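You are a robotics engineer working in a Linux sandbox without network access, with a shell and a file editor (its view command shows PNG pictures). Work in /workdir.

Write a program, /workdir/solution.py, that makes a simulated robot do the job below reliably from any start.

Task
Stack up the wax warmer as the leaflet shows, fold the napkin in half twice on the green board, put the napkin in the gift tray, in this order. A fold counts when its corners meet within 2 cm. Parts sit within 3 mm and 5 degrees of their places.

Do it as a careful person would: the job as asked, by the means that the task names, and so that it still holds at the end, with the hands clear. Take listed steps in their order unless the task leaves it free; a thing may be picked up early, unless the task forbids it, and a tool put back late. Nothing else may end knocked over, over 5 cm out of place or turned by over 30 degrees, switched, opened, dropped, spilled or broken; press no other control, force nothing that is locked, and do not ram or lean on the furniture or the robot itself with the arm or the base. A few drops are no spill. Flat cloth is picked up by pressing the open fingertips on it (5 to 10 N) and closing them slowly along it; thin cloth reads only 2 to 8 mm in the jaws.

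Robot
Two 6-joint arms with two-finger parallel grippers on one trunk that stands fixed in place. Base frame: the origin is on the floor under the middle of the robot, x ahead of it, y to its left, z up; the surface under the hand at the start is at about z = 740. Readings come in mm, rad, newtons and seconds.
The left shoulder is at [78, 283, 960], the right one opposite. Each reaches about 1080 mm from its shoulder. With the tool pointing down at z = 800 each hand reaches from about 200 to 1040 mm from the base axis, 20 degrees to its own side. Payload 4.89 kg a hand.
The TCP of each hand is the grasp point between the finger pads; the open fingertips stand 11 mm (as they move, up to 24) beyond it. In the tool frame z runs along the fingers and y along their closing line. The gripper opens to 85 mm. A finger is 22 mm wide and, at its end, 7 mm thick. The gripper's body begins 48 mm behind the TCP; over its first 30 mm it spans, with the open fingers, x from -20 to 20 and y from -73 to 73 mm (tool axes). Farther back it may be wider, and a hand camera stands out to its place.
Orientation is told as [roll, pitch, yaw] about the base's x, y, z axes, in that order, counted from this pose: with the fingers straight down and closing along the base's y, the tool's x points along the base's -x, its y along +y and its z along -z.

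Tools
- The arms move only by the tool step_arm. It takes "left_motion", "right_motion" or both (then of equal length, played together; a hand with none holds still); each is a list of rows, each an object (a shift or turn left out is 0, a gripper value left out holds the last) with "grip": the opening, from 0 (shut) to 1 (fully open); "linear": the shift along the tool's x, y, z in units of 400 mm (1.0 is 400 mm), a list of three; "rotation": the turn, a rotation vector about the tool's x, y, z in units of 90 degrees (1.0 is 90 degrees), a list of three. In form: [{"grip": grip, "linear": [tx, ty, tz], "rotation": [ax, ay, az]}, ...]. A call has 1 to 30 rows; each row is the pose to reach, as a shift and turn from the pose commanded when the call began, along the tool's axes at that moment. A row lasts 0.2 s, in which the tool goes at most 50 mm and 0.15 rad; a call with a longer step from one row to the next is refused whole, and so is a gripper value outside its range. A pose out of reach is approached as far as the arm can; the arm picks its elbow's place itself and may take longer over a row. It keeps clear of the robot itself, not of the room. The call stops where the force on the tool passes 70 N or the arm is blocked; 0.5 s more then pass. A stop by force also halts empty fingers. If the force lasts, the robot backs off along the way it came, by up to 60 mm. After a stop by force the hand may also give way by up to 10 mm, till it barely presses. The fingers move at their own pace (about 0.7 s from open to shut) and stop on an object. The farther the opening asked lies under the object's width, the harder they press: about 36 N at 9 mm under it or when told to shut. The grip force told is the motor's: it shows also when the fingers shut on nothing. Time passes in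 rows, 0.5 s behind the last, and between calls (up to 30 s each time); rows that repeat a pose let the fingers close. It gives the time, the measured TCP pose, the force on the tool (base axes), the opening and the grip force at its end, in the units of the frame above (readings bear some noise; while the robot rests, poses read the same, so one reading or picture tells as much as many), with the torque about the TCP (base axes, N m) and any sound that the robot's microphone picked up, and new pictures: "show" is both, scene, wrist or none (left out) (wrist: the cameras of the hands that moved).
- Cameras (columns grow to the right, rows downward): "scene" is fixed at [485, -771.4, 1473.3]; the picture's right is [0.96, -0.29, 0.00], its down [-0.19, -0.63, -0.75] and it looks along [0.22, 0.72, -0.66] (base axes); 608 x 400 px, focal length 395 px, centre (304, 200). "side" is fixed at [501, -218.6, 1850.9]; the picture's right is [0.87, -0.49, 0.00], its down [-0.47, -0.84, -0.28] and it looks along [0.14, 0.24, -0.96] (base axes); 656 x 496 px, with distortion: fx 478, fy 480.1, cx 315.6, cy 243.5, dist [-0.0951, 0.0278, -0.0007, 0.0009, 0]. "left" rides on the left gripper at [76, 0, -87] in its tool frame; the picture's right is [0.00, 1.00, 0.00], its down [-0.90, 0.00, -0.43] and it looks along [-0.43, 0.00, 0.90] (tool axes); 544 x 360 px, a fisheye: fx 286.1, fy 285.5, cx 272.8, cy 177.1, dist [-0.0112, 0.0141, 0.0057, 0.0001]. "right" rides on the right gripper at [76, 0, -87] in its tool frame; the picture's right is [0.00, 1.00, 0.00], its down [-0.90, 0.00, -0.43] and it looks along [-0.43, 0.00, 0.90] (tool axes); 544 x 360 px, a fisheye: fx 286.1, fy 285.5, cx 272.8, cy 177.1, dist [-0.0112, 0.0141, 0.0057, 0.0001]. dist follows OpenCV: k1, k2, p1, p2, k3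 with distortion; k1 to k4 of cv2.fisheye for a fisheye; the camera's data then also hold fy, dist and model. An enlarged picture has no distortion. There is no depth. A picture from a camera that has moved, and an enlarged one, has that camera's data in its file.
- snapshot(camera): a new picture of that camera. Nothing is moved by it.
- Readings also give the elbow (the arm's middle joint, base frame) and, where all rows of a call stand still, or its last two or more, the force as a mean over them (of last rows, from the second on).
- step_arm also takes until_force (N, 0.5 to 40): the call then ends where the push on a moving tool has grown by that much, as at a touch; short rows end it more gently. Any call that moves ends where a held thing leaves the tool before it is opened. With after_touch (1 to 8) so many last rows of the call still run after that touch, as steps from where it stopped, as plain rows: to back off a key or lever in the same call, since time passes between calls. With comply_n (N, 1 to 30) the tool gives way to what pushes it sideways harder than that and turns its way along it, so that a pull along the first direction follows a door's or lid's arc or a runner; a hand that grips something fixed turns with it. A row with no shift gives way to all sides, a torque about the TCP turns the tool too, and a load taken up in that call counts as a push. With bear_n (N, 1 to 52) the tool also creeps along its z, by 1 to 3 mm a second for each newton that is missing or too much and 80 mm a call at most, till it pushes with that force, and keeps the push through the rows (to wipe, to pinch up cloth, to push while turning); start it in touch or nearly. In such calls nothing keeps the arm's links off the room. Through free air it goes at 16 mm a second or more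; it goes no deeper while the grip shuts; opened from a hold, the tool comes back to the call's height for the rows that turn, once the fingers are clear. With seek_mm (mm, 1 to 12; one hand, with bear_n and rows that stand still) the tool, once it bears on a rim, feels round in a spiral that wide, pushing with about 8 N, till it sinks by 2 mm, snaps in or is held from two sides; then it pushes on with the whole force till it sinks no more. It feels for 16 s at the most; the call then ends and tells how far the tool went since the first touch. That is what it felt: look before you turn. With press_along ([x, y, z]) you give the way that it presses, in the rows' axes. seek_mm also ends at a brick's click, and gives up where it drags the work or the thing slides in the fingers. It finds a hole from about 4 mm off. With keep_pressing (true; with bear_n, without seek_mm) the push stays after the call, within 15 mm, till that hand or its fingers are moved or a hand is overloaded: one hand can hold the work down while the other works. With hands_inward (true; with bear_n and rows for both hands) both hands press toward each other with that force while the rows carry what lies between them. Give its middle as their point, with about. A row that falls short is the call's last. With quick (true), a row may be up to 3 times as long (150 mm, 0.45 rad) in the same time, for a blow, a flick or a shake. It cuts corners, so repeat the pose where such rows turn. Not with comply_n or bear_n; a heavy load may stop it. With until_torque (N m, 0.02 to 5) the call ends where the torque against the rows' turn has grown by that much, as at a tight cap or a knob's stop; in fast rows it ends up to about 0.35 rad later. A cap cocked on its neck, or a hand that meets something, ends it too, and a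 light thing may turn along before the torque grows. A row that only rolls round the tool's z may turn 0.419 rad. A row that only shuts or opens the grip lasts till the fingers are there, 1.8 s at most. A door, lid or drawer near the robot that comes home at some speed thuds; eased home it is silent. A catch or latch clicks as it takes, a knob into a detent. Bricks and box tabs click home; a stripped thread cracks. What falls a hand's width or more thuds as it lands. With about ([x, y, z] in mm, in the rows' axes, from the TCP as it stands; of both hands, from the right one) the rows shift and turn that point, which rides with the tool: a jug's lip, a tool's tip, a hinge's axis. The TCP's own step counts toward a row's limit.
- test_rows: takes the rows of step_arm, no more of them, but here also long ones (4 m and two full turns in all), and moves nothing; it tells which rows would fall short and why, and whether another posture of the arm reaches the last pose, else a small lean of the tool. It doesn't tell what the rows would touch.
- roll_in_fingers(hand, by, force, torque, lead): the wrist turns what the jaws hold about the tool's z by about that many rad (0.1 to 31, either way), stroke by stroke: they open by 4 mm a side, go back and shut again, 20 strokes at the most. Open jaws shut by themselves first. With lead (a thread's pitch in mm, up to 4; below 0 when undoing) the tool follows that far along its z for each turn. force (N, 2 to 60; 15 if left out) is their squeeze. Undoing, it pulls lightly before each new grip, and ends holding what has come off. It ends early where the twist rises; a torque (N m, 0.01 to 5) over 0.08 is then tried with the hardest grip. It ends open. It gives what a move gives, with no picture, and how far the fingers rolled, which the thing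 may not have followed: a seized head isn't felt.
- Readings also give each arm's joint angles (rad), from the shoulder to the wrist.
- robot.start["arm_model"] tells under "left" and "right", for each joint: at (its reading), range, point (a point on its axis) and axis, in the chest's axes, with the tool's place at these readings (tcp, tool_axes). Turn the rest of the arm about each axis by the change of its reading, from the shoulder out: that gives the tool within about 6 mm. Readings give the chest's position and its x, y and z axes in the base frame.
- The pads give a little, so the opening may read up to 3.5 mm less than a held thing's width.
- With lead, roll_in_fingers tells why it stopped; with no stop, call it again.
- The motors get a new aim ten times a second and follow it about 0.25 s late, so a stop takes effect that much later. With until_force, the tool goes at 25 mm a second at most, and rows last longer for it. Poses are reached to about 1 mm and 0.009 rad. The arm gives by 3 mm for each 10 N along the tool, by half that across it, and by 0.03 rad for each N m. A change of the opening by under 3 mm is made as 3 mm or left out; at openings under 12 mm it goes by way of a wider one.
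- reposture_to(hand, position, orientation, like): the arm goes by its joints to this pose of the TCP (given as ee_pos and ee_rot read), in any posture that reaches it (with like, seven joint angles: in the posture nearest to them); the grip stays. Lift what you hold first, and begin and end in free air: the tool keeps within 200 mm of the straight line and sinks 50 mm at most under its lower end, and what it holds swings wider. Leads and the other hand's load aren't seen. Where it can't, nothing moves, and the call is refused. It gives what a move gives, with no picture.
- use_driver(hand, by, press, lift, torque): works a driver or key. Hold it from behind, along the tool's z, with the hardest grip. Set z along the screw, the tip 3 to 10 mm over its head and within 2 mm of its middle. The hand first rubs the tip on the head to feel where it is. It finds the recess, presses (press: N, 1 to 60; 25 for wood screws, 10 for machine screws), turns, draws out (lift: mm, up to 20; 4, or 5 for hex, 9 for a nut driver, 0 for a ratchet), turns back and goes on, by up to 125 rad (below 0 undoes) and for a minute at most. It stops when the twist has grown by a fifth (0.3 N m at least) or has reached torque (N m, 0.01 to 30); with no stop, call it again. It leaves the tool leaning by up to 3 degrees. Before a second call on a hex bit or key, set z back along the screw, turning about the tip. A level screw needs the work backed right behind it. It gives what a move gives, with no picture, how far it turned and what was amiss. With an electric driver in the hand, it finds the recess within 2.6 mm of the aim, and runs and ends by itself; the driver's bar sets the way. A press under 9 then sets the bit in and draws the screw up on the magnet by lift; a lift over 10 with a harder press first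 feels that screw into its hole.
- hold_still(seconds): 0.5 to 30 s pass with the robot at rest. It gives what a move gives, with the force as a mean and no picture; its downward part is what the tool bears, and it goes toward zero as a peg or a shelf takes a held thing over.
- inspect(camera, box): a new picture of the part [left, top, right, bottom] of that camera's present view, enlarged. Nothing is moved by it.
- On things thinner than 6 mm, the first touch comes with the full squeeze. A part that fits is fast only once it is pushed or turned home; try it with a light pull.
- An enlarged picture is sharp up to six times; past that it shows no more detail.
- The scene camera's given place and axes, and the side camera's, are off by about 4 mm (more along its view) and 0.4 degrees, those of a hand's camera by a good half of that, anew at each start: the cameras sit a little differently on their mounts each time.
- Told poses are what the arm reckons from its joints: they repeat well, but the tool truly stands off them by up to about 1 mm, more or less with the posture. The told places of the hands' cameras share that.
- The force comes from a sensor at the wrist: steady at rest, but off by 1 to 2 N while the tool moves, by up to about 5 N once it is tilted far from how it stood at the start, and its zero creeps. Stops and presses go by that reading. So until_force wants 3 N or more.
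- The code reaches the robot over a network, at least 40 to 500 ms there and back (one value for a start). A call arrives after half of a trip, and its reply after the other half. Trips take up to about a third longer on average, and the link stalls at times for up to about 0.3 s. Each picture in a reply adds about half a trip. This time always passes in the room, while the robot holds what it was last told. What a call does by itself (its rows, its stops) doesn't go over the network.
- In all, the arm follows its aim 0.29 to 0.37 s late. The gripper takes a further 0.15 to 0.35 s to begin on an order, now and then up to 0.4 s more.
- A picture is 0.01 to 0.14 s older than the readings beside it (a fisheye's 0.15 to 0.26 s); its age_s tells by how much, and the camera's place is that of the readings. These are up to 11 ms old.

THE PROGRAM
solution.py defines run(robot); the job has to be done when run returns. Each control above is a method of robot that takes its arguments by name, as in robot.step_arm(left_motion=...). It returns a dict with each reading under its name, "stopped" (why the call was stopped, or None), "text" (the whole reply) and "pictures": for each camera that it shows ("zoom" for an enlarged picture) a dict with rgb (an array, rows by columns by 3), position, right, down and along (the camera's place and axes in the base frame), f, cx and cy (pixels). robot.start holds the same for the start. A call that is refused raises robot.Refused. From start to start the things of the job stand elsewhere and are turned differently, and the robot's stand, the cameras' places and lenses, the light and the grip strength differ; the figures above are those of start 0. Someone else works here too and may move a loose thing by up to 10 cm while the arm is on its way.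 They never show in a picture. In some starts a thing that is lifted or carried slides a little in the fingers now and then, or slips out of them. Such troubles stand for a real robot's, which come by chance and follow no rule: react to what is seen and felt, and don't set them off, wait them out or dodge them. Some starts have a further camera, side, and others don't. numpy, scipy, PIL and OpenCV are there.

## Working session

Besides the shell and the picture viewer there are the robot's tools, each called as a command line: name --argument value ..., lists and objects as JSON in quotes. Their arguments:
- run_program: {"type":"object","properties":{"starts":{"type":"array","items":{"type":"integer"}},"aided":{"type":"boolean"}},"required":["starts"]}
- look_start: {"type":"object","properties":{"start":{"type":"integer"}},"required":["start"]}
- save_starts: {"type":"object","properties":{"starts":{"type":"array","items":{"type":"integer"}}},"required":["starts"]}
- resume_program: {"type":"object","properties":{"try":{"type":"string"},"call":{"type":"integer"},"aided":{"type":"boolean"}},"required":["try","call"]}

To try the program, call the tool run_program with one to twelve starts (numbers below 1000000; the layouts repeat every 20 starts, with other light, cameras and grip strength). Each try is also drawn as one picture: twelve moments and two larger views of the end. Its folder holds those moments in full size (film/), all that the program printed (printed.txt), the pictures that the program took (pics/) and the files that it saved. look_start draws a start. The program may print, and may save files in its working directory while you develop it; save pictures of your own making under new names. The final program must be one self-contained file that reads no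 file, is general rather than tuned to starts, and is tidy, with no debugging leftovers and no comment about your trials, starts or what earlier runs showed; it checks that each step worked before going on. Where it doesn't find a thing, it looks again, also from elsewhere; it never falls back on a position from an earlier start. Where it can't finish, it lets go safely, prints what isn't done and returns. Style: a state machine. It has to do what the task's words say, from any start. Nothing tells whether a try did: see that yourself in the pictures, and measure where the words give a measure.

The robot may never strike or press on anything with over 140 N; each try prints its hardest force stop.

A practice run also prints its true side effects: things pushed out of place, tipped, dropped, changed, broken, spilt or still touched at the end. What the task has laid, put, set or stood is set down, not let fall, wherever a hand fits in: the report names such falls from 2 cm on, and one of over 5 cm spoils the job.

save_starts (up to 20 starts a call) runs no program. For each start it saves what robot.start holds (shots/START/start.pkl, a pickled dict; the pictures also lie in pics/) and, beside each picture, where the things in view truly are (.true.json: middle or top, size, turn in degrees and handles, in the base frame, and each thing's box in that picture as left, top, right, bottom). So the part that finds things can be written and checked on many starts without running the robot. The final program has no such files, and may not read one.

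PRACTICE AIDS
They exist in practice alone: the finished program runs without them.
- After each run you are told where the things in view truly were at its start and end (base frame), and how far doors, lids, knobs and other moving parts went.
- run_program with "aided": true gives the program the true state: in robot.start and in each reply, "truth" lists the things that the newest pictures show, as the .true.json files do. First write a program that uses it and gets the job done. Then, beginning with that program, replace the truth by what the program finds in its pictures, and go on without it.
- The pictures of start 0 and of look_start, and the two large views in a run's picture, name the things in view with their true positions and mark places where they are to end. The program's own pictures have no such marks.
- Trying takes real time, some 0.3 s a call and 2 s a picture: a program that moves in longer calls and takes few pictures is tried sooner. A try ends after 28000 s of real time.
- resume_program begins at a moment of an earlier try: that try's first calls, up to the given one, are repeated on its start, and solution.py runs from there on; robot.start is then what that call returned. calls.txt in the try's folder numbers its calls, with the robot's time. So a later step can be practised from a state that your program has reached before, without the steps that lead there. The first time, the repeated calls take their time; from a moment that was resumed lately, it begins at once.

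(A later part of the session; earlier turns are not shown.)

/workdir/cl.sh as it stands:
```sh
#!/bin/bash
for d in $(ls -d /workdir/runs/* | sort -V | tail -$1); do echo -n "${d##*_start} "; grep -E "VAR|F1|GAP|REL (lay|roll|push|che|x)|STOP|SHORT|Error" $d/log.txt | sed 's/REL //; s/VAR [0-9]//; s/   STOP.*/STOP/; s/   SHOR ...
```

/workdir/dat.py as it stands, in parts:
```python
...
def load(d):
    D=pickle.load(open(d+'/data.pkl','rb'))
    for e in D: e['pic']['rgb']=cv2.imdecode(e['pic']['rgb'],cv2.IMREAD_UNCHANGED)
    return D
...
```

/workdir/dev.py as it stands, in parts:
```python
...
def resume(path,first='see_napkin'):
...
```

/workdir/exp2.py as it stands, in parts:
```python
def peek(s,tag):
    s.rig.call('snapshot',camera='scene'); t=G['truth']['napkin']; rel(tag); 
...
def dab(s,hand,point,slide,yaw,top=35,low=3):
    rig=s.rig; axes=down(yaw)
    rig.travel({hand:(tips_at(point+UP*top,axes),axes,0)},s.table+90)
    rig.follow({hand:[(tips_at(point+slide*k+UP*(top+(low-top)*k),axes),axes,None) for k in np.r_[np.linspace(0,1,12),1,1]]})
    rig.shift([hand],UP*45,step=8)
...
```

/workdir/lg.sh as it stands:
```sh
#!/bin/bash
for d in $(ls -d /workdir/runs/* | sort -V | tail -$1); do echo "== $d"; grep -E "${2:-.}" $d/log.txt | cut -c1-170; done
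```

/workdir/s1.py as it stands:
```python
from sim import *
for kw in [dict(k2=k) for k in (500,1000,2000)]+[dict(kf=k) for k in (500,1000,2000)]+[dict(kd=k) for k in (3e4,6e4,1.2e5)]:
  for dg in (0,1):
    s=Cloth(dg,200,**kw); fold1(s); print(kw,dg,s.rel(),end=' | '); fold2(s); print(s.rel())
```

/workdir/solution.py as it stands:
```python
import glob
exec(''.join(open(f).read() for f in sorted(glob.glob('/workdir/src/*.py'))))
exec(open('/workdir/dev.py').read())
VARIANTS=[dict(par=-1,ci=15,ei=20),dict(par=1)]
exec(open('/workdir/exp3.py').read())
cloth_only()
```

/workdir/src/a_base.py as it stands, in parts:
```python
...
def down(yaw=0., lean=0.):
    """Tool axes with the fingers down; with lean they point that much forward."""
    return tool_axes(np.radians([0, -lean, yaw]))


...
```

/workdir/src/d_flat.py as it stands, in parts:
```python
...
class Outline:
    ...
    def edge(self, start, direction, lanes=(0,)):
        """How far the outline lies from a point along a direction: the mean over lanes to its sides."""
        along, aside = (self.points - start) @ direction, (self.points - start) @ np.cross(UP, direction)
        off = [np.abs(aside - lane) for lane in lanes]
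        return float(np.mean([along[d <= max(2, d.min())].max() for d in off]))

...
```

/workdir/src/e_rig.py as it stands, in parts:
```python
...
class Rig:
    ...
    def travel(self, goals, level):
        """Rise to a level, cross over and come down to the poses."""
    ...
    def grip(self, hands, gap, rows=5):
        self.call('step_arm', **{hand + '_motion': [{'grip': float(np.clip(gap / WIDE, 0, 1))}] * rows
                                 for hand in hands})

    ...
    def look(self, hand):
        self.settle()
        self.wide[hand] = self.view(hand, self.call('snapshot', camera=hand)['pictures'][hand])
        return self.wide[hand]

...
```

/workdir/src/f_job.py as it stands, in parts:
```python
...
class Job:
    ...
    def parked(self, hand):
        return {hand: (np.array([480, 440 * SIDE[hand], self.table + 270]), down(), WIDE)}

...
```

```bash
cd /workdir; wc -l cloth.py exp1.py s1.py sim.py; grep -n "^def " cloth.py exp1.py s1.py sim.py | cut -c1-150; for n in 004 006 008 010 012 014 016 018 020; do d=$(ls -d runs/${n}_* | head -1); echo $d $(ls -d runs/${n}_* | wc -l) $(grep -hE "^def " $d/solution.py | cut -d'(' -f1 | sed 's/def //' | tr '\n' ' ' | cut -c1-200); done
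```

```text
  128 cloth.py
   66 exp1.py
    4 s1.py
   90 sim.py
  288 total
cloth.py:2:def thing(g,name):
cloth.py:6:def ends(g,H): return {h:g.pose(h) for h in H}
cloth.py:7:def press(g,hands,F):
cloth.py:16:def pinch(g,G,Rs,op=40,F=7,z=ZB,shift=None,end=0,**kw):
cloth.py:26:def tension(g,a,b,most=10):
cloth.py:35:def layway(S,Rs,dv,Hh,L,A,zb=ZB,zend=7,n=24):
cloth.py:43:def worst(W): return max(stretch(h,*w[:2]) for h in W for w in W[h])
cloth.py:44:def lay(g,W):
cloth.py:48:def release(g,hands,op=34):
cloth.py:54:def look(g,h,tag):
cloth.py:57:def rel(g,tag,ex,order):
cloth.py:62:def scan(g,h,p,ex,yaw):
cloth.py:76:def fold1(g,B,P):
cloth.py:92:def fold2(g,B,P,order):
cloth.py:114:def carry(g,B,P,order,q,ex,ey,yaw):
exp1.py:4:def peek(s,tag):
exp1.py:7:def laying2(starts,run):
exp1.py:11:def second_fold(self):
exp1.py:36:def dab(s,hand,point,slide,yaw,top=35,low=3):
exp1.py:41:def sweep(s,hand,start,inward,run,yaw):
exp1.py:48:def even_corner(s):
exp1.py:58:def to_tray2(s):
sim.py:4:def rot(ax,d): return Ro.from_rotvec(np.array(ax,float)*np.radians(d)).as_matrix()
sim.py:61:def move(s,hands,T,goals):
sim.py:68:def pinch(s,hands,T=.5):
sim.py:73:def lay(s,hands,run,tilts,last=6,hold=False):
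sim.py:78:def fold1(s,tilt=30,last=7,hold=False):
sim.py:81:def fold2(s,tn=30,tf=30,last=10,hold=False,far=(9,10,11),near=(1,2,18,19),run=190):
runs/004_start0 1 run
runs/006_start2 3 run
runs/008_start2 4 run
runs/010_start2 3 run
runs/012_start2 1 run
runs/014_start10 4 run
runs/016_start101 6 run
runs/018_start241 6 run
runs/020_start241 1 run
```

View /workdir/runs/040_start987/film.png

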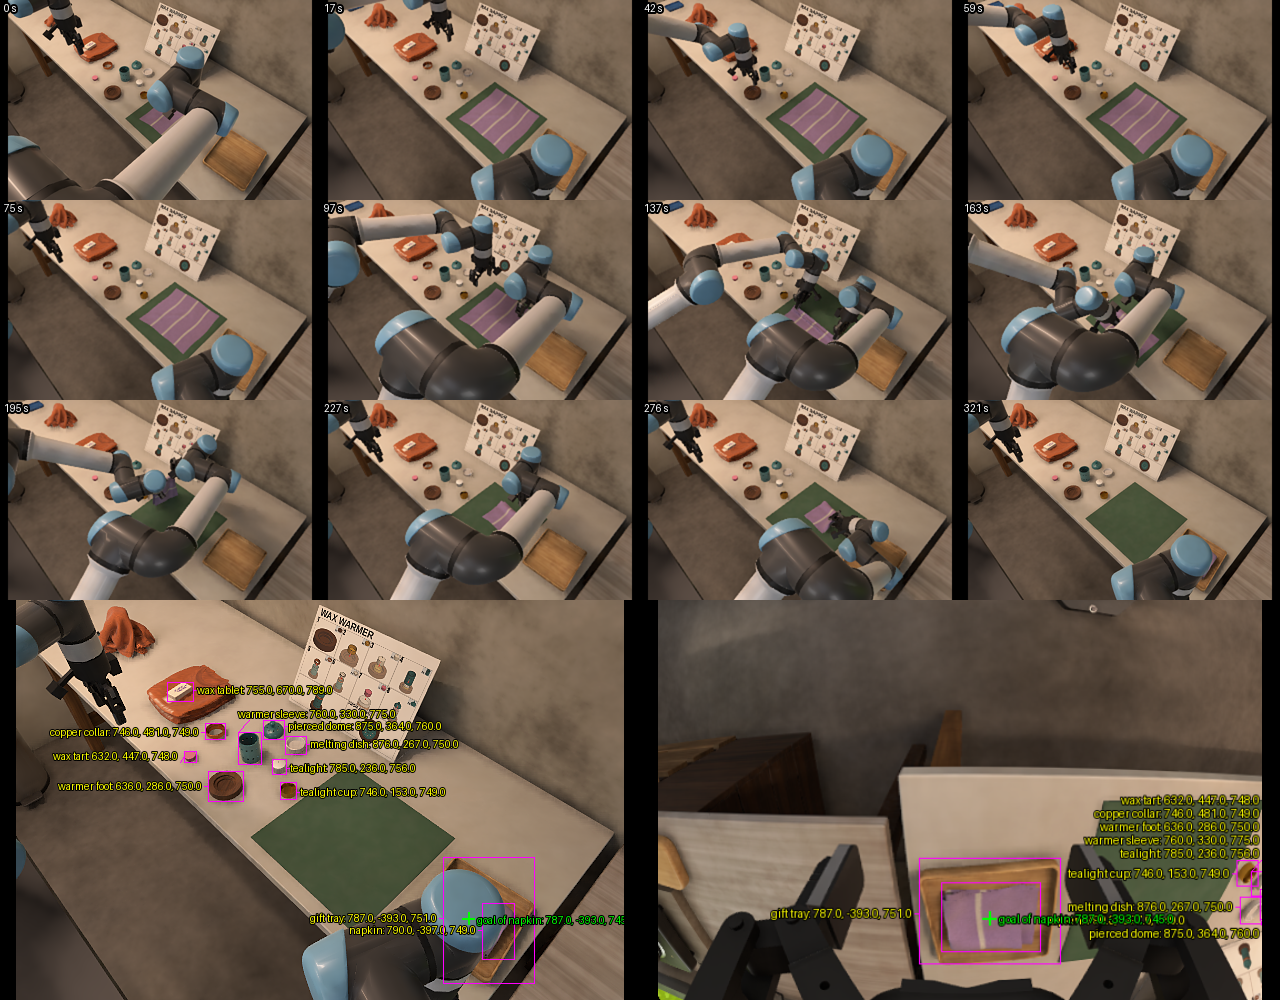

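```bash
cd /workdir; for d in $(ls -d runs/* | awk -F_ '!s[$1]++' | head -22); do echo "$d $(wc -l < $d/solution.py) $(grep -oE "corner|hang|layway|fold1|fold2|stack" $d/solution.py | sort | uniq -c | tr -s ' \n' ' ')"; done; sed -n 1,30p sim.py | cut -c1-200
```

```text
runs/002_start0 18 
runs/003_start0 18 
runs/004_start0 29 
runs/005_start0 29  1 corner 
runs/006_start2 37  1 corner 
runs/007_start2 41  1 corner 
runs/008_start2 40  2 corner 
runs/009_start2 36  1 corner 
runs/010_start2 6  1 fold1 1 fold2 
runs/011_start2 19  1 hang 
runs/012_start2 19  1 hang 
runs/013_start2 19  1 hang 
runs/014_start10 6  1 fold1 1 fold2 
runs/015_start12 37 
runs/016_start101 68 
runs/017_start201 6 
runs/018_start241 7  1 fold1 1 fold2 
runs/019_start241 16  1 corner 
runs/020_start241 6  1 fold2 
runs/021_start321 7  1 fold1 1 fold2 
runs/022_start401 8  1 fold1 1 fold2 
runs/023_start481 8  1 fold1 1 fold2 
import numpy as np, scipy.sparse as sp, copy
from scipy.spatial.transform import Rotation as Ro
N=21; H=14.15; g=9810.
def rot(ax,d): return Ro.from_rotvec(np.array(ax,float)*np.radians(d)).as_matrix()
class Cloth:
    def __init__(s,diag=0,kb=1500.,ks=5e5,mu=.6,k2=0.,kd=0.,kf=0.):
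        I=np.arange(N*N).reshape(N,N); s.I=I   # I[i,j]: i along x, j along y
        s.X=np.array([[(i-10)*H,(j-10)*H,0] for i in range(N) for j in range(N)],float); s.V=0*s.X
        T=[]
        for i in range(N-1):
            for j in range(N-1):
                a,b,c,d=I[i,j],I[i+1,j],I[i+1,j+1],I[i,j+1]
                dg=diag if diag<2 else (i+j+diag)%2
                T+=[(a,b,c),(a,c,d)] if dg==0 else [(a,b,d),(b,c,d)]
        E={}
        for t in T:
            for k in range(3): E.setdefault(tuple(sorted((t[k],t[(k+1)%3]))),[]).append(t[(k+2)%3])
        e=np.array(list(E)); s.D=sp.csr_matrix((np.tile([1.,-1],len(e)),(np.repeat(np.arange(len(e)),2),e.ravel()))); s.Dt=s.D.T.tocsr()
        s.L=np.linalg.norm(s.D@s.X,axis=1); X=s.X
        cot=lambda o,p,q:((X[p]-X[o])@(X[q]-X[o]))/np.linalg.norm(np.cross(X[p]-X[o],X[q]-X[o]))
        Q=np.zeros((N*N,N*N))
        for (a,b),o in E.items():
            if len(o)<2: continue
            c01,c02,c03,c04=cot(a,b,o[0]),cot(a,b,o[1]),cot(b,a,o[0]),cot(b,a,o[1])
            K=np.array([c03+c04,c01+c02,-(c01+c03),-(c02+c04)]); v=[a,b,*o]; Q[np.ix_(v,v)]+=np.outer(K,K)
        def inc(e): return sp.csr_matrix((np.tile([1.,-1],len(e)),(np.repeat(np.arange(len(e)),2),np.ravel(e))),shape=(len(e),N*N))
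        e2=[(I[i,j],I[i+2,j]) for i in range(N-2) for j in range(N)]+[(I[j,i],I[j,i+2]) for i in range(N-2) for j in range(N)]
        s.F=np.array([(a,b,*o) for (a,b),o in E.items() if len(o)==2]); s.kd=kd
        if kf: e2=s.F[:,2:]
        s.D2=inc(e2); s.D2t=s.D2.T.tocsr(); s.L2=np.linalg.norm(s.D2@X,axis=1); s.k2=k2+kf
```

```bash
cd /workdir; cat runs/008_start2/solution.py | cut -c1-220; for d in runs/005_* runs/006_* runs/007_* runs/008_* runs/009_*; do echo $d; grep -iE "corner|gap|err" $d/printed.txt $d/log.txt 2>/dev/null | tail -3 | cut -d: -f2- | cut -c1-170; done | head -60
```

```text
exec(open('/workdir/base.py').read())
def run(robot):
    g=H(robot)
    v=startno()//20
    P=[dict(yaw=0,a1=-45,op=32,H=70,e=3,side=27),dict(yaw=0,a1=-45,op=32,H=70,e=11,side=27),dict(yaw=180,a1=-72,op=32,H=70,e=3,side=27),dict(yaw=0,a1=-45,op=32,H=45,e=-2,side=40)][v%4]; log(P)
    C=corners(g); cen=C.mean(0)
    far=sorted(C[np.argsort(C[:,0])[2:]],key=lambda c:-c[1]); near=sorted(C[np.argsort(C[:,0])[:2]],key=lambda c:-c[1])
    ex=unit(far[0]+far[1]-near[0]-near[1]); ey=np.cross([0,0,1],ex); yaw=math.degrees(math.atan2(ex[1],ex[0]))
    op=P['op']/85; ins=P['side']; sg={'left':1,'right':-1}; e=P['e']
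    G={'left':far[0]-ex*e-ey*ins,'right':far[1]-ex*e+ey*ins}
    if P['yaw']:
        g.both({'left':([700,250,1000],ori(-90),op),'right':([700,-300,1000],ori(90),op)},rstep=.145)
        g.both({'left':([750,100,950],ori(-175),op),'right':([750,-200,950],ori(175),op)},rstep=.145)
    Rb=ori(yaw+P['yaw'])
    def at(tip,a): return tcp(tip,about(ey,a)@Rb)
    g.both({h:at(G[h]+up*50,0)[:2]+(op,) for h in G})
    g.both({h:at(G[h]+up*5,0) for h in G}); g.st('above')
    g.grip(G,[op]*6,bear_n=7); g.st('bear')
    Q={h:g.pose(h) for h in G}; inw=P['op']/2
    gaps=[28,24,20,16,12,6,0,0,0]
    sh={h:-ey*sg[h]*inw for h in G}
    g.path({h:[(Q[h][0]+sh[h]*(1-x/P['op']),Q[h][1],x/85) for x in gaps] for h in G},bear_n=7,show='wrist'); g.st('shut'); lognap(g)
    C=corners(g);near=sorted(C[np.argsort(C[:,0])[:2]],key=lambda c:-c[1])
    D={'left':near[0]+ex*e-ey*ins,'right':near[1]+ex*e+ey*ins}
    for h in G: G[h]=G[h]+sh[h]; D[h]=D[h]+sh[h]
    def arc(a,b,n):
        W={}
        for h in G:
            W[h]=[]
            for t in np.linspace(a,b,n+1)[1:]:
                q=G[h]+(D[h]-G[h])*t; q[2]=746+np.interp(t,[0,.05,.25,.5,.85,1],[0,20,P['H'],P['H'],22,6])
                W[h].append(at(q,P['a1']*min(1,t*2)))
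        return W
    for a,b in [(0,.6),(.6,1)]:
        g.path(arc(a,b,int((b-a)*30))); g.st('arc'); g.scene(cen+[-60,0,0],160); lognap(g)
    Q={h:g.pose(h) for h in G}
    g.path({h:[(Q[h][0]-sh[h]*min(i,4)/4,Q[h][1],op*1.2*min(i,4)/4) for i in range(1,7)] for h in G},show='wrist'); lognap(g)
    g.both({h:(g.pose(h)[0]-Q[h][1][:,2]*60,Q[h][1],None) for h in G},step=10)
    g.both({h:(g.pose(h)[0]+up*150,Rb,None) for h in G})
    g.both({'left':(cen+[-100,400,300],ori(-90),1),'right':(cen+[-70,0,130],ori(90),1)}); robot.snapshot(camera='right'); lognap(g)
runs/005_start0
runs/006_start2
runs/006_start22
runs/006_start42
runs/007_start2
left_finger_gap: 30.4
right_finger_gap: 29.7
runs/007_start22
runs/007_start42
runs/007_start62
runs/008_start2
runs/008_start22
runs/008_start42
runs/008_start62
runs/009_start2
runs/009_start22
runs/009_start42
```

```bash
cd /workdir; sed -n 36,57p exp1.py | cut -c1-230; for d in runs/029_* runs/03[0-2]_*; do echo -n "${d##*/} "; grep -E "VAR|F1|GAP|REL (lay|roll|push|che|x|dab|swe)" $d/log.txt | sed -E 's/REL //; s/VAR [0-9]//; s/(\.[0-9])0/\1/g; s/\) \(/)(/g; s/ max /=/; s/GAP /g/' | tr '\n' '|' | tr -d "'" | cut -c1-260; echo; done; ./cl.sh 4
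```

```text
def dab(s,hand,point,slide,yaw,top=35,low=3):
    rig=s.rig; axes=down(yaw)
    rig.travel({hand:(tips_at(point+UP*top,axes),axes,0)},s.table+90)
    rig.follow({hand:[(tips_at(point+slide*k+UP*(top+(low-top)*k),axes),axes,None) for k in np.r_[np.linspace(0,1,12),1,1]]})
    rig.shift([hand],UP*45,step=8)
def sweep(s,hand,start,inward,run,yaw):
    rig=s.rig; axes=down(yaw)
    rig.travel({hand:(tips_at(start+UP*10,axes),axes,0)},s.table+70)
    rig.feel(hand,16)
    rig.shift([hand],inward*run,step=4,dwell=2)
    rig.shift([hand],-inward*4,step=4); rig.shift([hand],UP*45,step=10)
_tt=Job.to_tray
def even_corner(s):
    n=s.shape; v=at(n.corner(1,-1),s.table+4); c=at(n.corner(-1,1),s.table+4); peek(s,'lay')
    v=at(n.centre+n.ahead*n.edge(n.centre,n.ahead,(-40,-30))-n.left*n.edge(n.centre,-n.left,(30,40)),s.table+4)
    s.rig.travel(s.parked('left'),s.safe_level)
    s.rig.travel({'right':(v+UP*150,down(),0)},s.safe_level); s.rig.grip(['right'],0)
    if P['roll']: dab(s,'right',v-n.ahead*16+n.left*22,-n.left*24,n.yaw); peek(s,'roll')
    if P['ypush']: sweep(s,'right',c+n.ahead*30+n.left*(7+10),-n.left,10+24,n.yaw); peek(s,'push')
    s.rig.grip(['right'],WIDE)
    Job.to_tray=to_tray2
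    return s.see_napkin
029_start745 
030_start745 F1 (-5,4)(0,3)|F1 (-6,4)(0,3)|F1 (-6,4)(0,3)|F1 (-6,4)(0,3)|g4.8 5.2|g5.5|che (-13,-6)(6,1)(-8,-10)=20|

031_start740 
032_start801  {}|g5.2 2.0|F1 (-7,2)(0,3)|g4.4 6.8|lay v16 (-11,-1)(8,0)(-1,-12)=19|roll v9 (-11,-2)(6,0)(-4,-11)=17|push v9 (-13,-2)(5,0)(-4,-8)=18|g6.8|che (-14,-1)(6,-2)(0,-6)=20|

032_start804  {}|g1.9 1.9|F1 (-6,2)(0,3)|g2.4 4.8|lay v16 (-12,-3)(8,-5)(0,-12)=20|roll v8 (-12,-4)(5,-2)(-3,-9)=17|push v8 (-14,-2)(4,-1)(-4,-5)=18|g34.3|g33.6|g34.3|g33.6|g34.1|g34.1|g33.6|g34.1|g34.1|g34.1|g33.6|g34.1|g34.1|g34.1|g34.3|g34.1|

032_start822  {end: 0}|g4.3 2.0|F1 (-5,3)(-1,3)|g2.6 5.3|lay v8 (-12,-2)(8,-7)(-1,-17)=21|roll v7 (-12,-5)(5,-2)(-4,-12)=17|push v7 (-13,-4)(5,-1)(-3,-9)=18|g34.0|g34.3|g34.0|g33.7|g33.7|g34.0|g34.0|g33.7|g34.3|g34.0|g34.0|g33.7|g34.0|g33.7|g34.0|g34.3|

032_start826  {end: 0}|g2.0 2.0|F1 (-5,3)(-4,2)|g2.4 4.8|lay v2 (-13,-3)(10,-5)(-1,-17)=23|roll v8 (-12,-5)(7,-1)(-4,-13)=19|push v8 (-14,-4)(7,-1)(-4,-10)=21|g34.3|g34.0|g34.0|g34.0|g33.7|g33.7|g34.0|g34.3|g34.0|g34.3|g34.0|g34.0|g33.7|g34.0|g34.3|g33.7|

032_start843  {tilt: 45, end: 45, last: 12}|g2.0 2.0|F1 (-4,3)(0,3)|g2.5 11.5|lay v16 (-7,1)(-6,-12)(-10,-20)=22|roll v7 (-7,0)(-7,-11)(-11,-19)=22|push v5 (-8,0)(-8,-7)(-12,-14)=18|g2.8|che (-12,-1)(-7,-9)(-10,-11)=15|

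032_start849  {tilt: 45, end: 45, last: 12}|g2.0 2.0|F1 (-7,3)(-2,2)|g4.0 4.4|lay v16 (-12,-2)(8,-2)(-2,-11)=20|roll v6 (-12,-2)(6,1)(-4,-8)=18|push v4 (-13,-3)(5,0)(-4,-5)=18|g34.1|g2.0|

032_start867  {run: 135}|g2.1 2.1|F1 (-5,2)(0,3)|g2.4 6.3|lay v26 (-13,1)(7,-12)(-2,-29)=32|roll v8 (-10,-3)(6,-4)(-3,-20)=20|push v7 (-12,-2)(5,-2)(-4,-14)=17|g2.8|che (-13,-1)(6,-3)(-1,-6)=19|

032_start871  {run: 135}|g1.5 1.9|F1 (-5,3)(-1,3)|g2.3 2.3|lay v2 (-11,-2)(10,-14)(-1,-29)=29|roll v6 (-11,-5)(5,-6)(-6,-21)=22|push v5 (-14,-5)(3,-5)(-7,-17)=18|g1.5|che (-21,-14)(3,-4)(-7,-16)=26|

982  {par: 1}|g2.1 2.1|SHORT|F1 (-7,2)(1,2)|g6.3 2.3|lay (-11,0)(9,-5)(4,-12)=21|roll (-11,-3)(6,-3)(1,-9)=17|g2.1|xgrip (-12,-2)(6,-3)(1,-10)=18|g2.1|che (-11,-2)(7,-2)(2,-7)=18|
984  {par: 1}|g1.9 1.9|F1 (-4,2)(-1,3)|g5.7 4.1|lay (-8,0)(7,-4)(-8,-19)=21|roll (-7,-1)(-2,0)(-18,-15)=23|g1.9|xgrip (-22,-13)(-3,0)(-18,-15)=26|g1.9|che (-44,-35)(-2,0)(-18,-14)=56|
987  {par: 1}|g2.0 2.0|SHORT|F1 (-5,2)(-1,2)|g1.7 5.0|lay (-7,-1)(13,-6)(5,-13)=21|roll (-6,-1)(1,-1)(-7,-7)=10|g2.3|xgrip (-8,-4)(1,1)(-7,-6)=11|g2.3|che (-9,-7)(2,16)(-4,10)=25|
989  {par: 1}|g1.7 2.0|F1 (-26,1)(-10,2)|g3.7 4.8|lay (-18,-1)(14,1)(-15,-20)=36|roll (-16,-3)(7,4)(-23,-17)=37|g1.7|xgrip (-18,-3)(7,4)(-24,-16)=37|g1.7|che (-49,-27)(6,2)(-28,-13)=62|
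```

```bash
cd /workdir; for d in runs/03[3-8]_*; do echo "== ${d##*/} $(grep -E '^TR|resume' $d/solution.py | cut -c1-330)"; grep -E "GAP|REL (see|lay|roll|pin|up)|TQ" $d/log.txt | sed -E 's/REL //; s/(\.[0-9])0/\1/g; s/\) \(/)(/g; s/ max /=/; s/GAP /G /; s/ +TQ.*tipz/z/' | awk '$0!=p{print}{p=$0}' | tr '\n' '|' | cut -c1-1100; echo; done
```

```text
== 033_start804 TR=[dict(inner=48,opening=42),dict(inner=38,opening=42,roll=3),dict(inner=22,opening=30,roll=4),dict(inner=48,opening=42,share=0),dict(inner=34,opening=30)]
resume('/workdir/runs/032_start804/state131.pkl')
see (-14,-2)(4,-1)(-4,-5)=18|z 5.7|G 48 42 0 1.0 7 -> 9.6 f 8.9|

== 034_start804 TR=[dict(inner=48,opening=42),dict(inner=38,opening=42,roll=3),dict(inner=22,opening=30,roll=4),dict(inner=48,opening=42,share=0),dict(inner=34,opening=30)]
resume('/workdir/runs/032_start804/state131.pkl')
see (-14,-2)(4,-1)(-4,-5)=18|z 5.7|G 48 42 0 1.0 7 -> 6.0 f 10.1|up (-18,-14)(2,1)(-5,-4)=25|see (-18,-14)(3,1)(-4,-4)=26|z 5.0|G 38 42 3 1.0 7 -> 28.3 f 20.6|up (-17,-27)(2,4)(-3,2)=36|see (-18,-26)(2,3)(-3,1)=35|z 6.11|G 22 30 4 1.0 7 -> 0.0 f 9.5|see (-23,-20)(3,2)(-3,2)=34|z 6.3|G 48 42 0 0 7 -> 9.6 f 4.5|up (-27,-14)(-1,6)(-7,7)=33|see (-16,12)(-1,4)(-6,5)=20|z 7.31|G 34 30 0 1.0 7 -> 7.7 f 8.7|up (-17,9)(2,6)(-2,5)=19|see (-19,11)(1,11)(-2,11)=22|

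== 035_start804 TR=[dict(inner=22,opening=30,roll=4,F=9),dict(inner=22,opening=42,roll=4,F=9),dict(inner=8,opening=36,along=True),dict(inner=8,opening=46,along=True),dict(inner=14,opening=40,along=True)]
resume('/workdir/runs/032_start804/state131.pkl')
see (-14,-2)(4,-1)(-4,-5)=18|see (-14,-1)(4,-1)(-4,-5)=18|z 5.31|G 22 30 4 1.0 9 False -> 7.2 f 10.2|pinch (-24,-23)(5,0)(-2,-4)=37|up (-23,-25)(5,0)(-2,-5)=38|see (-24,-23)(5,0)(-2,-5)=37|see (-26,-19)(5,-1)(-3,-5)=36|z 5.5|G 22 42 4 1.0 9 False -> 0.5 f 8.9|see (-26,-16)(5,-1)(-2,-5)=34|z 6.43|G 8 36 0 1.0 7 True -> 1.7 f 5.6|pinch (-28,-20)(6,-1)(-2,-5)=39|up (-28,-23)(5,-1)(-3,-4)=40|see (-29,-17)(5,-2)(-3,-5)=37|see (-27,-17)(5,-1)(-3,-5)=36|z 6.33|G 8 46 0 1.0 7 True -> 2.9 f 7.3|pinch (-27,-23)(5,0)(-2,-5)=39|up (-17,-25)(4,1)(-1,-7)=33|see (-25,-22)(4,-1)(-3,-6)=36|see (-23,-10)(5,-1)(-2,-6)=29|z 6.68|G 14 40 0 1.0 7 True -> 2.9 f 7.4|pinch (-25,-22)(5,1)(-2,-5)=38|up (-18,-22)(4,-1)(-1,-8)=30|see (-26,-20)(5,-1)(-2,-8)=36|

== 036_start804 TR=[dict(inner=22,opening=42,roll=1.5,F=20),dict(inner=34,opening=30,F=20),dict(inner=48,opening=42,F=20),dict(inner=24,opening=32,roll=1.5,F=20),dict(inner=36,opening=42,roll=1,F=14)]
resume('/workdir/runs/032_start804/state131.pkl')
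see (-14,-2)(4,-1)(-4,-5)=18|see (-14,-1)(4,-1)(-3,-5)=18|z 4.6|G 22 42 1.5 1.0 20 False -> 1.9 f 21.8|pinch (-30,-26)(4,-1)(-3,-5)=42|up (-33,-45)(4,-1)(-3,-6)=57|see (-31,-46)(4,-1)(-2,-6)=57|see (-40,-39)(4,-2)(-4,-6)=57|z 4.91|G 34 30 0 1.0 20 False -> 4.8 f 24.3|pinch (-40,-43)(4,-1)(-3,-5)=61|up (-38,-73)(4,0)(-3,-5)=84|see (-37,-76)(4,0)(-2,-6)=86|see (-52,-67)(4,-2)(-3,-6)=86|z 5.3|G 48 42 0 1.0 20 False -> 6.0 f 19.3|pinch (-48,-67)(4,0)(-2,-4)=85|up (-54,-70)(4,7)(-2,5)=96|see (-62,-64)(4,6)(-2,7)=96|see (-55,-69)(2,6)(-4,6)=94|z 4.84|G 24 32 1.5 1.0 20 False -> 6.7 f 21.8|pinch (-53,-67)(3,6)(-3,7)=92|up (-51,-58)(-3,10)(-10,11)=83|see (-61,-57)(-7,11)(-13,12)=87|see (-60,-61)(-6,10)(-12,12)=89|z 4.6|G 36 42 1 1.0 14 False -> 2.4 f 15.4|pinch (-56,-70)(-6,9)(-12,9)=93|up (-48,-80)(-6,9)(-12,9)=98|see (-55,-77)(-7,9)(-12,10)=98|

== 037_start804 resume('/workdir/runs/032_start804/state105.pkl')
see (-12,-3)(8,-5)(0,-12)=20|roll (-12,-4)(5,-2)(-3,-9)=17|

== 038_start804 TR=[dict(),dict(roll=1),dict(roll=1,comp=.7),dict(roll=1,th=40)]
resume('/workdir/runs/032_start804/state105.pkl')
see (-12,-3)(8,-5)(0,-12)=20|see (-12,-3)(8,-5)(0,-13)=20|G 50 30 22 0 -> 2.4 f -1.3|pinch (-12,-4)(7,-6)(0,-13)=19|up (-12,-3)(8,-5)(0,-12)=20|see (-12,-3)(8,-5)(1,-12)=20|see (-12,-3)(7,-5)(0,-12)=19|roll (-12,-2)(5,-2)(-3,-8)=17|see (-12,-2)(5,-2)(-3,-8)=17|G 50 30 22 0 -> 2.4 f -0.6|pinch (-12,-2)(5,-2)(-2,-8)=17|up (-12,-2)(5,-2)(-2,-7)=17|see (-12,-2)(5,-2)(-2,-7)=17|see (-12,-3)(5,-2)(-2,-8)=17|roll (-12,-2)(5,-1)(-2,-7)=17|see (-12,-2)(5,-1)(-2,-7)=17|G 50 30 22 0.7 -> 2.4 f 2.0|pinch (-26,-19)(5,-2)(-2,-8)=35|up (-28,-21)(5,-1)(-1,-7)=39|see (-28,-20)(5,-1)(-2,-7)=38|see (-29,-20)(5,-1)(-2,-7)=39|roll (-29,-20)(5,-1)(-2,-7)=39|see (-29,-20)(5,-1)(-2,-7)=39|G 40 30 22 0 -> 2.4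 f 0.4|pinch (-29,-22)(5,-2)(-2,-7)=39|up (-32,-27)(5,-1)(-1,-7)=45|see (-33,-27)(6,-2)(-1,-8)=46|
```

```bash
cd /workdir; ./cl.sh 15 | head -11 | cut -c1-250; python3 -c "
import json,glob,numpy as np
for s in sorted(glob.glob('shots/*'))[:4]:
    for f in glob.glob(s+'/pics/*scene*.true.json')+glob.glob(s+'/*scene*.true.json'):
        T=json.load(open(f)); T=T if isinstance(T,list) else T.get('things',T)
        for t in T:
            if t['name']=='napkin': print({k:v for k,v in t.items() if k not in('box',)})
" | cut -c1-700
```

```text
880  {par: -1, ci: 15, ei: 20}|g6.5 2.2|F1 (-2,1)(-8,3)|g6.1 10.8|lay (-2,5)(5,-35)(-4,-32)=41|roll (-2,4)(7,-33)(-3,-31)=38|g2.5|xgrip (-3,7)(5,-31)(-5,-29)=39|g2.5|che (-17,22)(-11,-11)(-20,-11)=34|
885  {par: -1, ci: 15, ei: 20}|g1.9 1.9|F1 (-6,1)(-9,4)|g6.5 4.3|lay (-45,28)(-7,-32)(-75,4)=77|roll (-44,27)(-5,-31)(-74,4)=77|g1.6|xgrip (-44,29)(-6,-29)(-74,8)=77|g1.6|che (-50,53)(-15,-7)(-79,40)=89|che (-50,53)(-15,-7)(-79,40)=89|che (-50,53)(-1
902  {par: 1, sop: 42}|g7.2 2.2|SHORT|F1 (-7,2)(1,3)|g2.9 6.5|lay (-12,-2)(9,-4)(1,-13)=21|roll (-12,-4)(6,-1)(-2,-10)=18|g10.8|xgrip (-13,-4)(6,0)(-1,-9)=19|g2.5|che (-18,-11)(5,-1)(-3,-5)=25|
907  {par: 1, sop: 42}|g1.9 1.9|F1 (26,16)(2,17)|g4.8 10.9|lay (26,8)(2,-17)(3,-36)=50|roll (26,4)(-9,-11)(-8,-30)=48|g5.1|xgrip (25,4)(-8,-11)(-8,-30)=47|g2.4|che (18,-1)(-7,-13)(-3,-35)=40|
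924  {par: -1, ci: 15, ei: 20, sop: 42}|g2.0 2.0|F1 (2,4)(-1,5)|g8.0 2.5|lay (-19,21)(-17,-19)(-24,-14)=40|roll (-19,20)(-16,-19)(-23,-14)=39|g1.2|xgrip (-19,21)(-17,-19)(-24,-13)=40|g1.2|che (-14,22)(-16,-19)(-22,-11)=41|
929  {par: -1, ci: 15, ei: 20, sop: 42}|g2.0 2.0|F1 (-8,2)(-8,5)|g4.0 2.8|g5.2 6.8|g3.2|xgrip (-63,69)(-12,4)(-51,46)=93|g3.2|
943  {par: -1, ci: 20, ei: 16}|g4.8 2.0|F1 (-2,1)(-10,3)|g6.8 2.7|lay (-21,22)(-16,-14)(-26,-11)=36|roll (-22,22)(-15,-14)(-25,-11)=37|g1.5|xgrip (-22,21)(-15,-15)(-25,-12)=37|g1.5|che (-17,29)(-17,-2)(-27,-1)=34|
951  {par: -1, ci: 20, ei: 16}|g2.0 2.0|F1 (0,3)(0,5)|g2.3 5.9|lay (5,4)(6,-40)(1,-32)=44|roll (6,4)(10,-37)(4,-30)=41|g1.6|xgrip (6,7)(9,-33)(3,-26)=40|g1.6|che (8,9)(4,-33)(-1,-24)=42|
960  {par: -1, ci: 15, ei: 20}|g1.9 1.9|F1 (-2,3)(-3,5)|g1.9 5.6|
965  {par: -1, ci: 15, ei: 20}|g4.0 2.0|F1 (-5,2)(-10,4)|g2.0 1.6|
971  {par: -1, ci: 15, ei: 20}|g2.0 2.0|F1 (1,3)(1,4)|g4.4 6.8|lay (6,3)(-10,-13)(-8,-2)=23|roll (7,8)(-3,-9)(-6,2)=20|g2.0|xgrip (6,8)(-3,-9)(-7,3)=19|g2.0|che (9,22)(4,4)(-3,19)=24|
{'name': 'napkin', 'centre': [685.0, -92.0, 744.0], 'corners': [[826.0, -229.0, 745.0], [819.0, 52.0, 745.0], [536.0, 50.0, 745.0], [542.0, -231.0, 745.0]], 'top_z': 746.0, 'own_corners': [[536.0, 50.0, 745.0], [542.0, -231.0, 745.0], [826.0, -229.0, 745.0], [819.0, 52.0, 745.0]], 'lies_open': 1.0}
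{'name': 'napkin', 'centre': [730.0, 75.0, 744.0], 'corners': [[871.0, -62.0, 745.0], [864.0, 219.0, 745.0], [581.0, 217.0, 745.0], [587.0, -64.0, 745.0]], 'top_z': 746.0, 'own_corners': [[581.0, 217.0, 745.0], [587.0, -64.0, 745.0], [871.0, -62.0, 745.0], [864.0, 219.0, 745.0]], 'lies_open': 1.0}
{'name': 'napkin', 'centre': [598.0, -9.0, 744.0], 'corners': [[735.0, -151.0, 745.0], [736.0, 131.0, 745.0], [453.0, 138.0, 745.0], [451.0, -144.0, 745.0]], 'top_z': 746.0, 'own_corners': [[453.0, 138.0, 745.0], [451.0, -144.0, 745.0], [735.0, -151.0, 745.0], [736.0, 131.0, 745.0]], 'lies_open': 1.0}
{'name': 'napkin', 'centre': [732.0, 6.0, 744.0], 'corners': [[868.0, -137.0, 745.0], [871.0, 145.0, 745.0], [588.0, 154.0, 745.0], [584.0, -128.0, 745.0]], 'top_z': 746.0, 'own_corners': [[588.0, 154.0, 745.0], [584.0, -128.0, 745.0], [868.0, -137.0, 745.0], [871.0, 145.0, 745.0]], 'lies_open': 1.0}
```

```bash
cd /workdir; cat > exp4.py <<'E'
def dabs(s):
    rig,n=s.rig,s.shape; rig.travel(s.parked('left'),s.safe_level)
    far=n.edge(n.centre,n.ahead,(-40,-30)); hin=n.edge(n.centre,-n.left,(30,40)); o=at(n.centre+n.ahead*far-n.left*hin,s.table+4)
    rig.travel({'right':(o+UP*150,down(),0)},s.safe_level); rig.grip(['right'],0); peek(s,'x0')
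    for tag,u,v,du,dv,low,yaw in DABS:
        dab(s,'right',o+n.ahead*u+n.left*v,n.ahead*du+n.left*dv,n.yaw+yaw,low=low); peek(s,'x'+tag)
    rig.grip(['right'],WIDE); rig.look('right')
    return None
E
cat > solution.py <<'E'
import glob
exec(''.join(open(f).read() for f in sorted(glob.glob('/workdir/src/*.py'))))
exec(open('/workdir/dev.py').read())
exec(open('/workdir/exp2.py').read())
exec(open('/workdir/exp4.py').read())
DABS=[('c1end',-24,130,20,0,3,90),('c1mid',-24,80,20,0,3,90),('c1v',-24,35,20,0,3,90),('vroll',-11,22,0,-22,2,0),('c1end',-34,130,30,0,2,90),('c1mid',-34,80,30,0,2,90),
 ('vroll2',-11,50,0,-40,2,0),('vroll3',-11,70,0,-40,1,0),('hmid',-70,26,0,-22,2,0),('hnear',-135,26,0,-22,2,0),('diag',-30,40,24,-30,2,45)]
Job.to_tray=dabs
resume('/workdir/runs/032_start804/state105.pkl')
E
```

```text
(no output)
```

resume_program --try "032_start804" --call 105 --aided true

```text
start 804: the program ran to its end; ended at 378 s after 83 calls; force stops 0; side effects: none; picture: runs/041_start804/film.png
truly, at the start (base frame, mm): warmer foot middle [710.0, 198.0, 750.0], turned -101.0 degrees; tealight cup middle [586.0, 279.0, 749.0], turned 157.0 degrees; tealight middle [853.0, 237.0, 756.0], turned 144.0 degrees; warmer sleeve middle [808.0, 434.0, 775.0], turned -10.0 degrees; copper collar middle [771.0, 308.0, 749.0], turned -12.0 degrees; melting dish middle [863.0, 341.0, 750.0], turned 36.0 degrees; wax tart middle [526.0, 217.0, 748.0], turned 88.0 degrees; pierced dome middle [598.0, 404.0, 760.0], turned 116.0 degrees; napkin middle [735.0, -79.0, 744.0], its own corners [[593.0, 70.0, 745.0], [585.0, -211.0, 745.0], [869.0, -223.0, 745.0], [876.0, 58.0, 745.0]], 100% lying open; green board top [710.0, -70.0, 744.0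], turned -90.0 degrees; gift tray top [743.0, -371.0, 745.0], turned -91.0 degrees; gift tray middle [743.0, -371.0, 751.0], turned -91.0 degrees; wax tablet middle [705.0, 670.0, 789.0], turned -82.0 degrees; folded class t-shirt middle [752.0, 677.0, 771.0], turned -89.0 degrees; folded class t-shirt middle [744.0, 669.0, 750.0], turned -91.0 degrees
truly, at the end (base frame, mm): warmer foot middle [710.0, 198.0, 750.0], turned -101.0 degrees; tealight cup middle [586.0, 279.0, 749.0], turned 157.0 degrees; tealight middle [853.0, 237.0, 756.0], turned 144.0 degrees; warmer sleeve middle [808.0, 434.0, 775.0], turned -10.0 degrees; copper collar middle [771.0, 308.0, 749.0], turned -12.0 degrees; melting dish middle [863.0, 341.0, 750.0], turned 36.0 degrees; wax tart middle [526.0, 217.0, 748.0], turned 88.0 degrees; pierced dome middle [598.0, 404.0, 760.0], turned 116.0 degrees; napkin middle [750.0, -153.0, 747.0], its own corners [[680.0, -81.0, 747.0], [687.0, -83.0, 745.0], [695.0, -78.0, 745.0], [692.0, -77.0, 748.0]], 29% lying open; green board top [710.0, -70.0, 744.0], turned -90.0 degrees; gift tray top [743.0, -371.0, 745.0], turned -91.0 degrees; gift tray middle [743.0, -371.0, 751.0], turned -91.0 degrees; wax tablet middle [705.0, 670.0, 789.0], turned -82.0 degrees; folded class t-shirt middle [752.0, 677.0, 771.0], turned -89.0 degrees; folded class t-shirt middle [744.0, 669.0, 750.0], turned -91.0 degrees
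Done: stack the wax warmer
Done: fold the napkin twice
NOT DONE: put the napkin in the gift tray
```

```bash
cd /workdir; ./lg.sh 1 'REL|Error|STOP'
```

```text
== /workdir/runs/041_start804
REL see (-12,-3) (8,-5) (0,-12) max 20
REL x0 (-12,-3) (8,-5) (0,-12) max 20
REL xc1end (-9,0) (8,-5) (1,-12) max 18
REL xc1mid (-9,0) (8,-5) (1,-12) max 18
REL xc1v (-9,0) (8,-5) (1,-12) max 18
REL xvroll (-9,-2) (5,-2) (-2,-9) max 14
REL xc1end (-8,1) (5,-2) (-3,-9) max 13
REL xc1mid (-8,0) (5,-2) (-3,-9) max 13
REL xvroll2 (-9,0) (3,-1) (-5,-7) max 12
REL xvroll3 (-8,-1) (4,-2) (-4,-7) max 12
REL xhmid (-9,-2) (3,-1) (-5,-7) max 12
REL xhnear (-12,-4) (3,-1) (-5,-7) max 15
REL xdiag (-12,-4) (3,-1) (-5,-6) max 15
```

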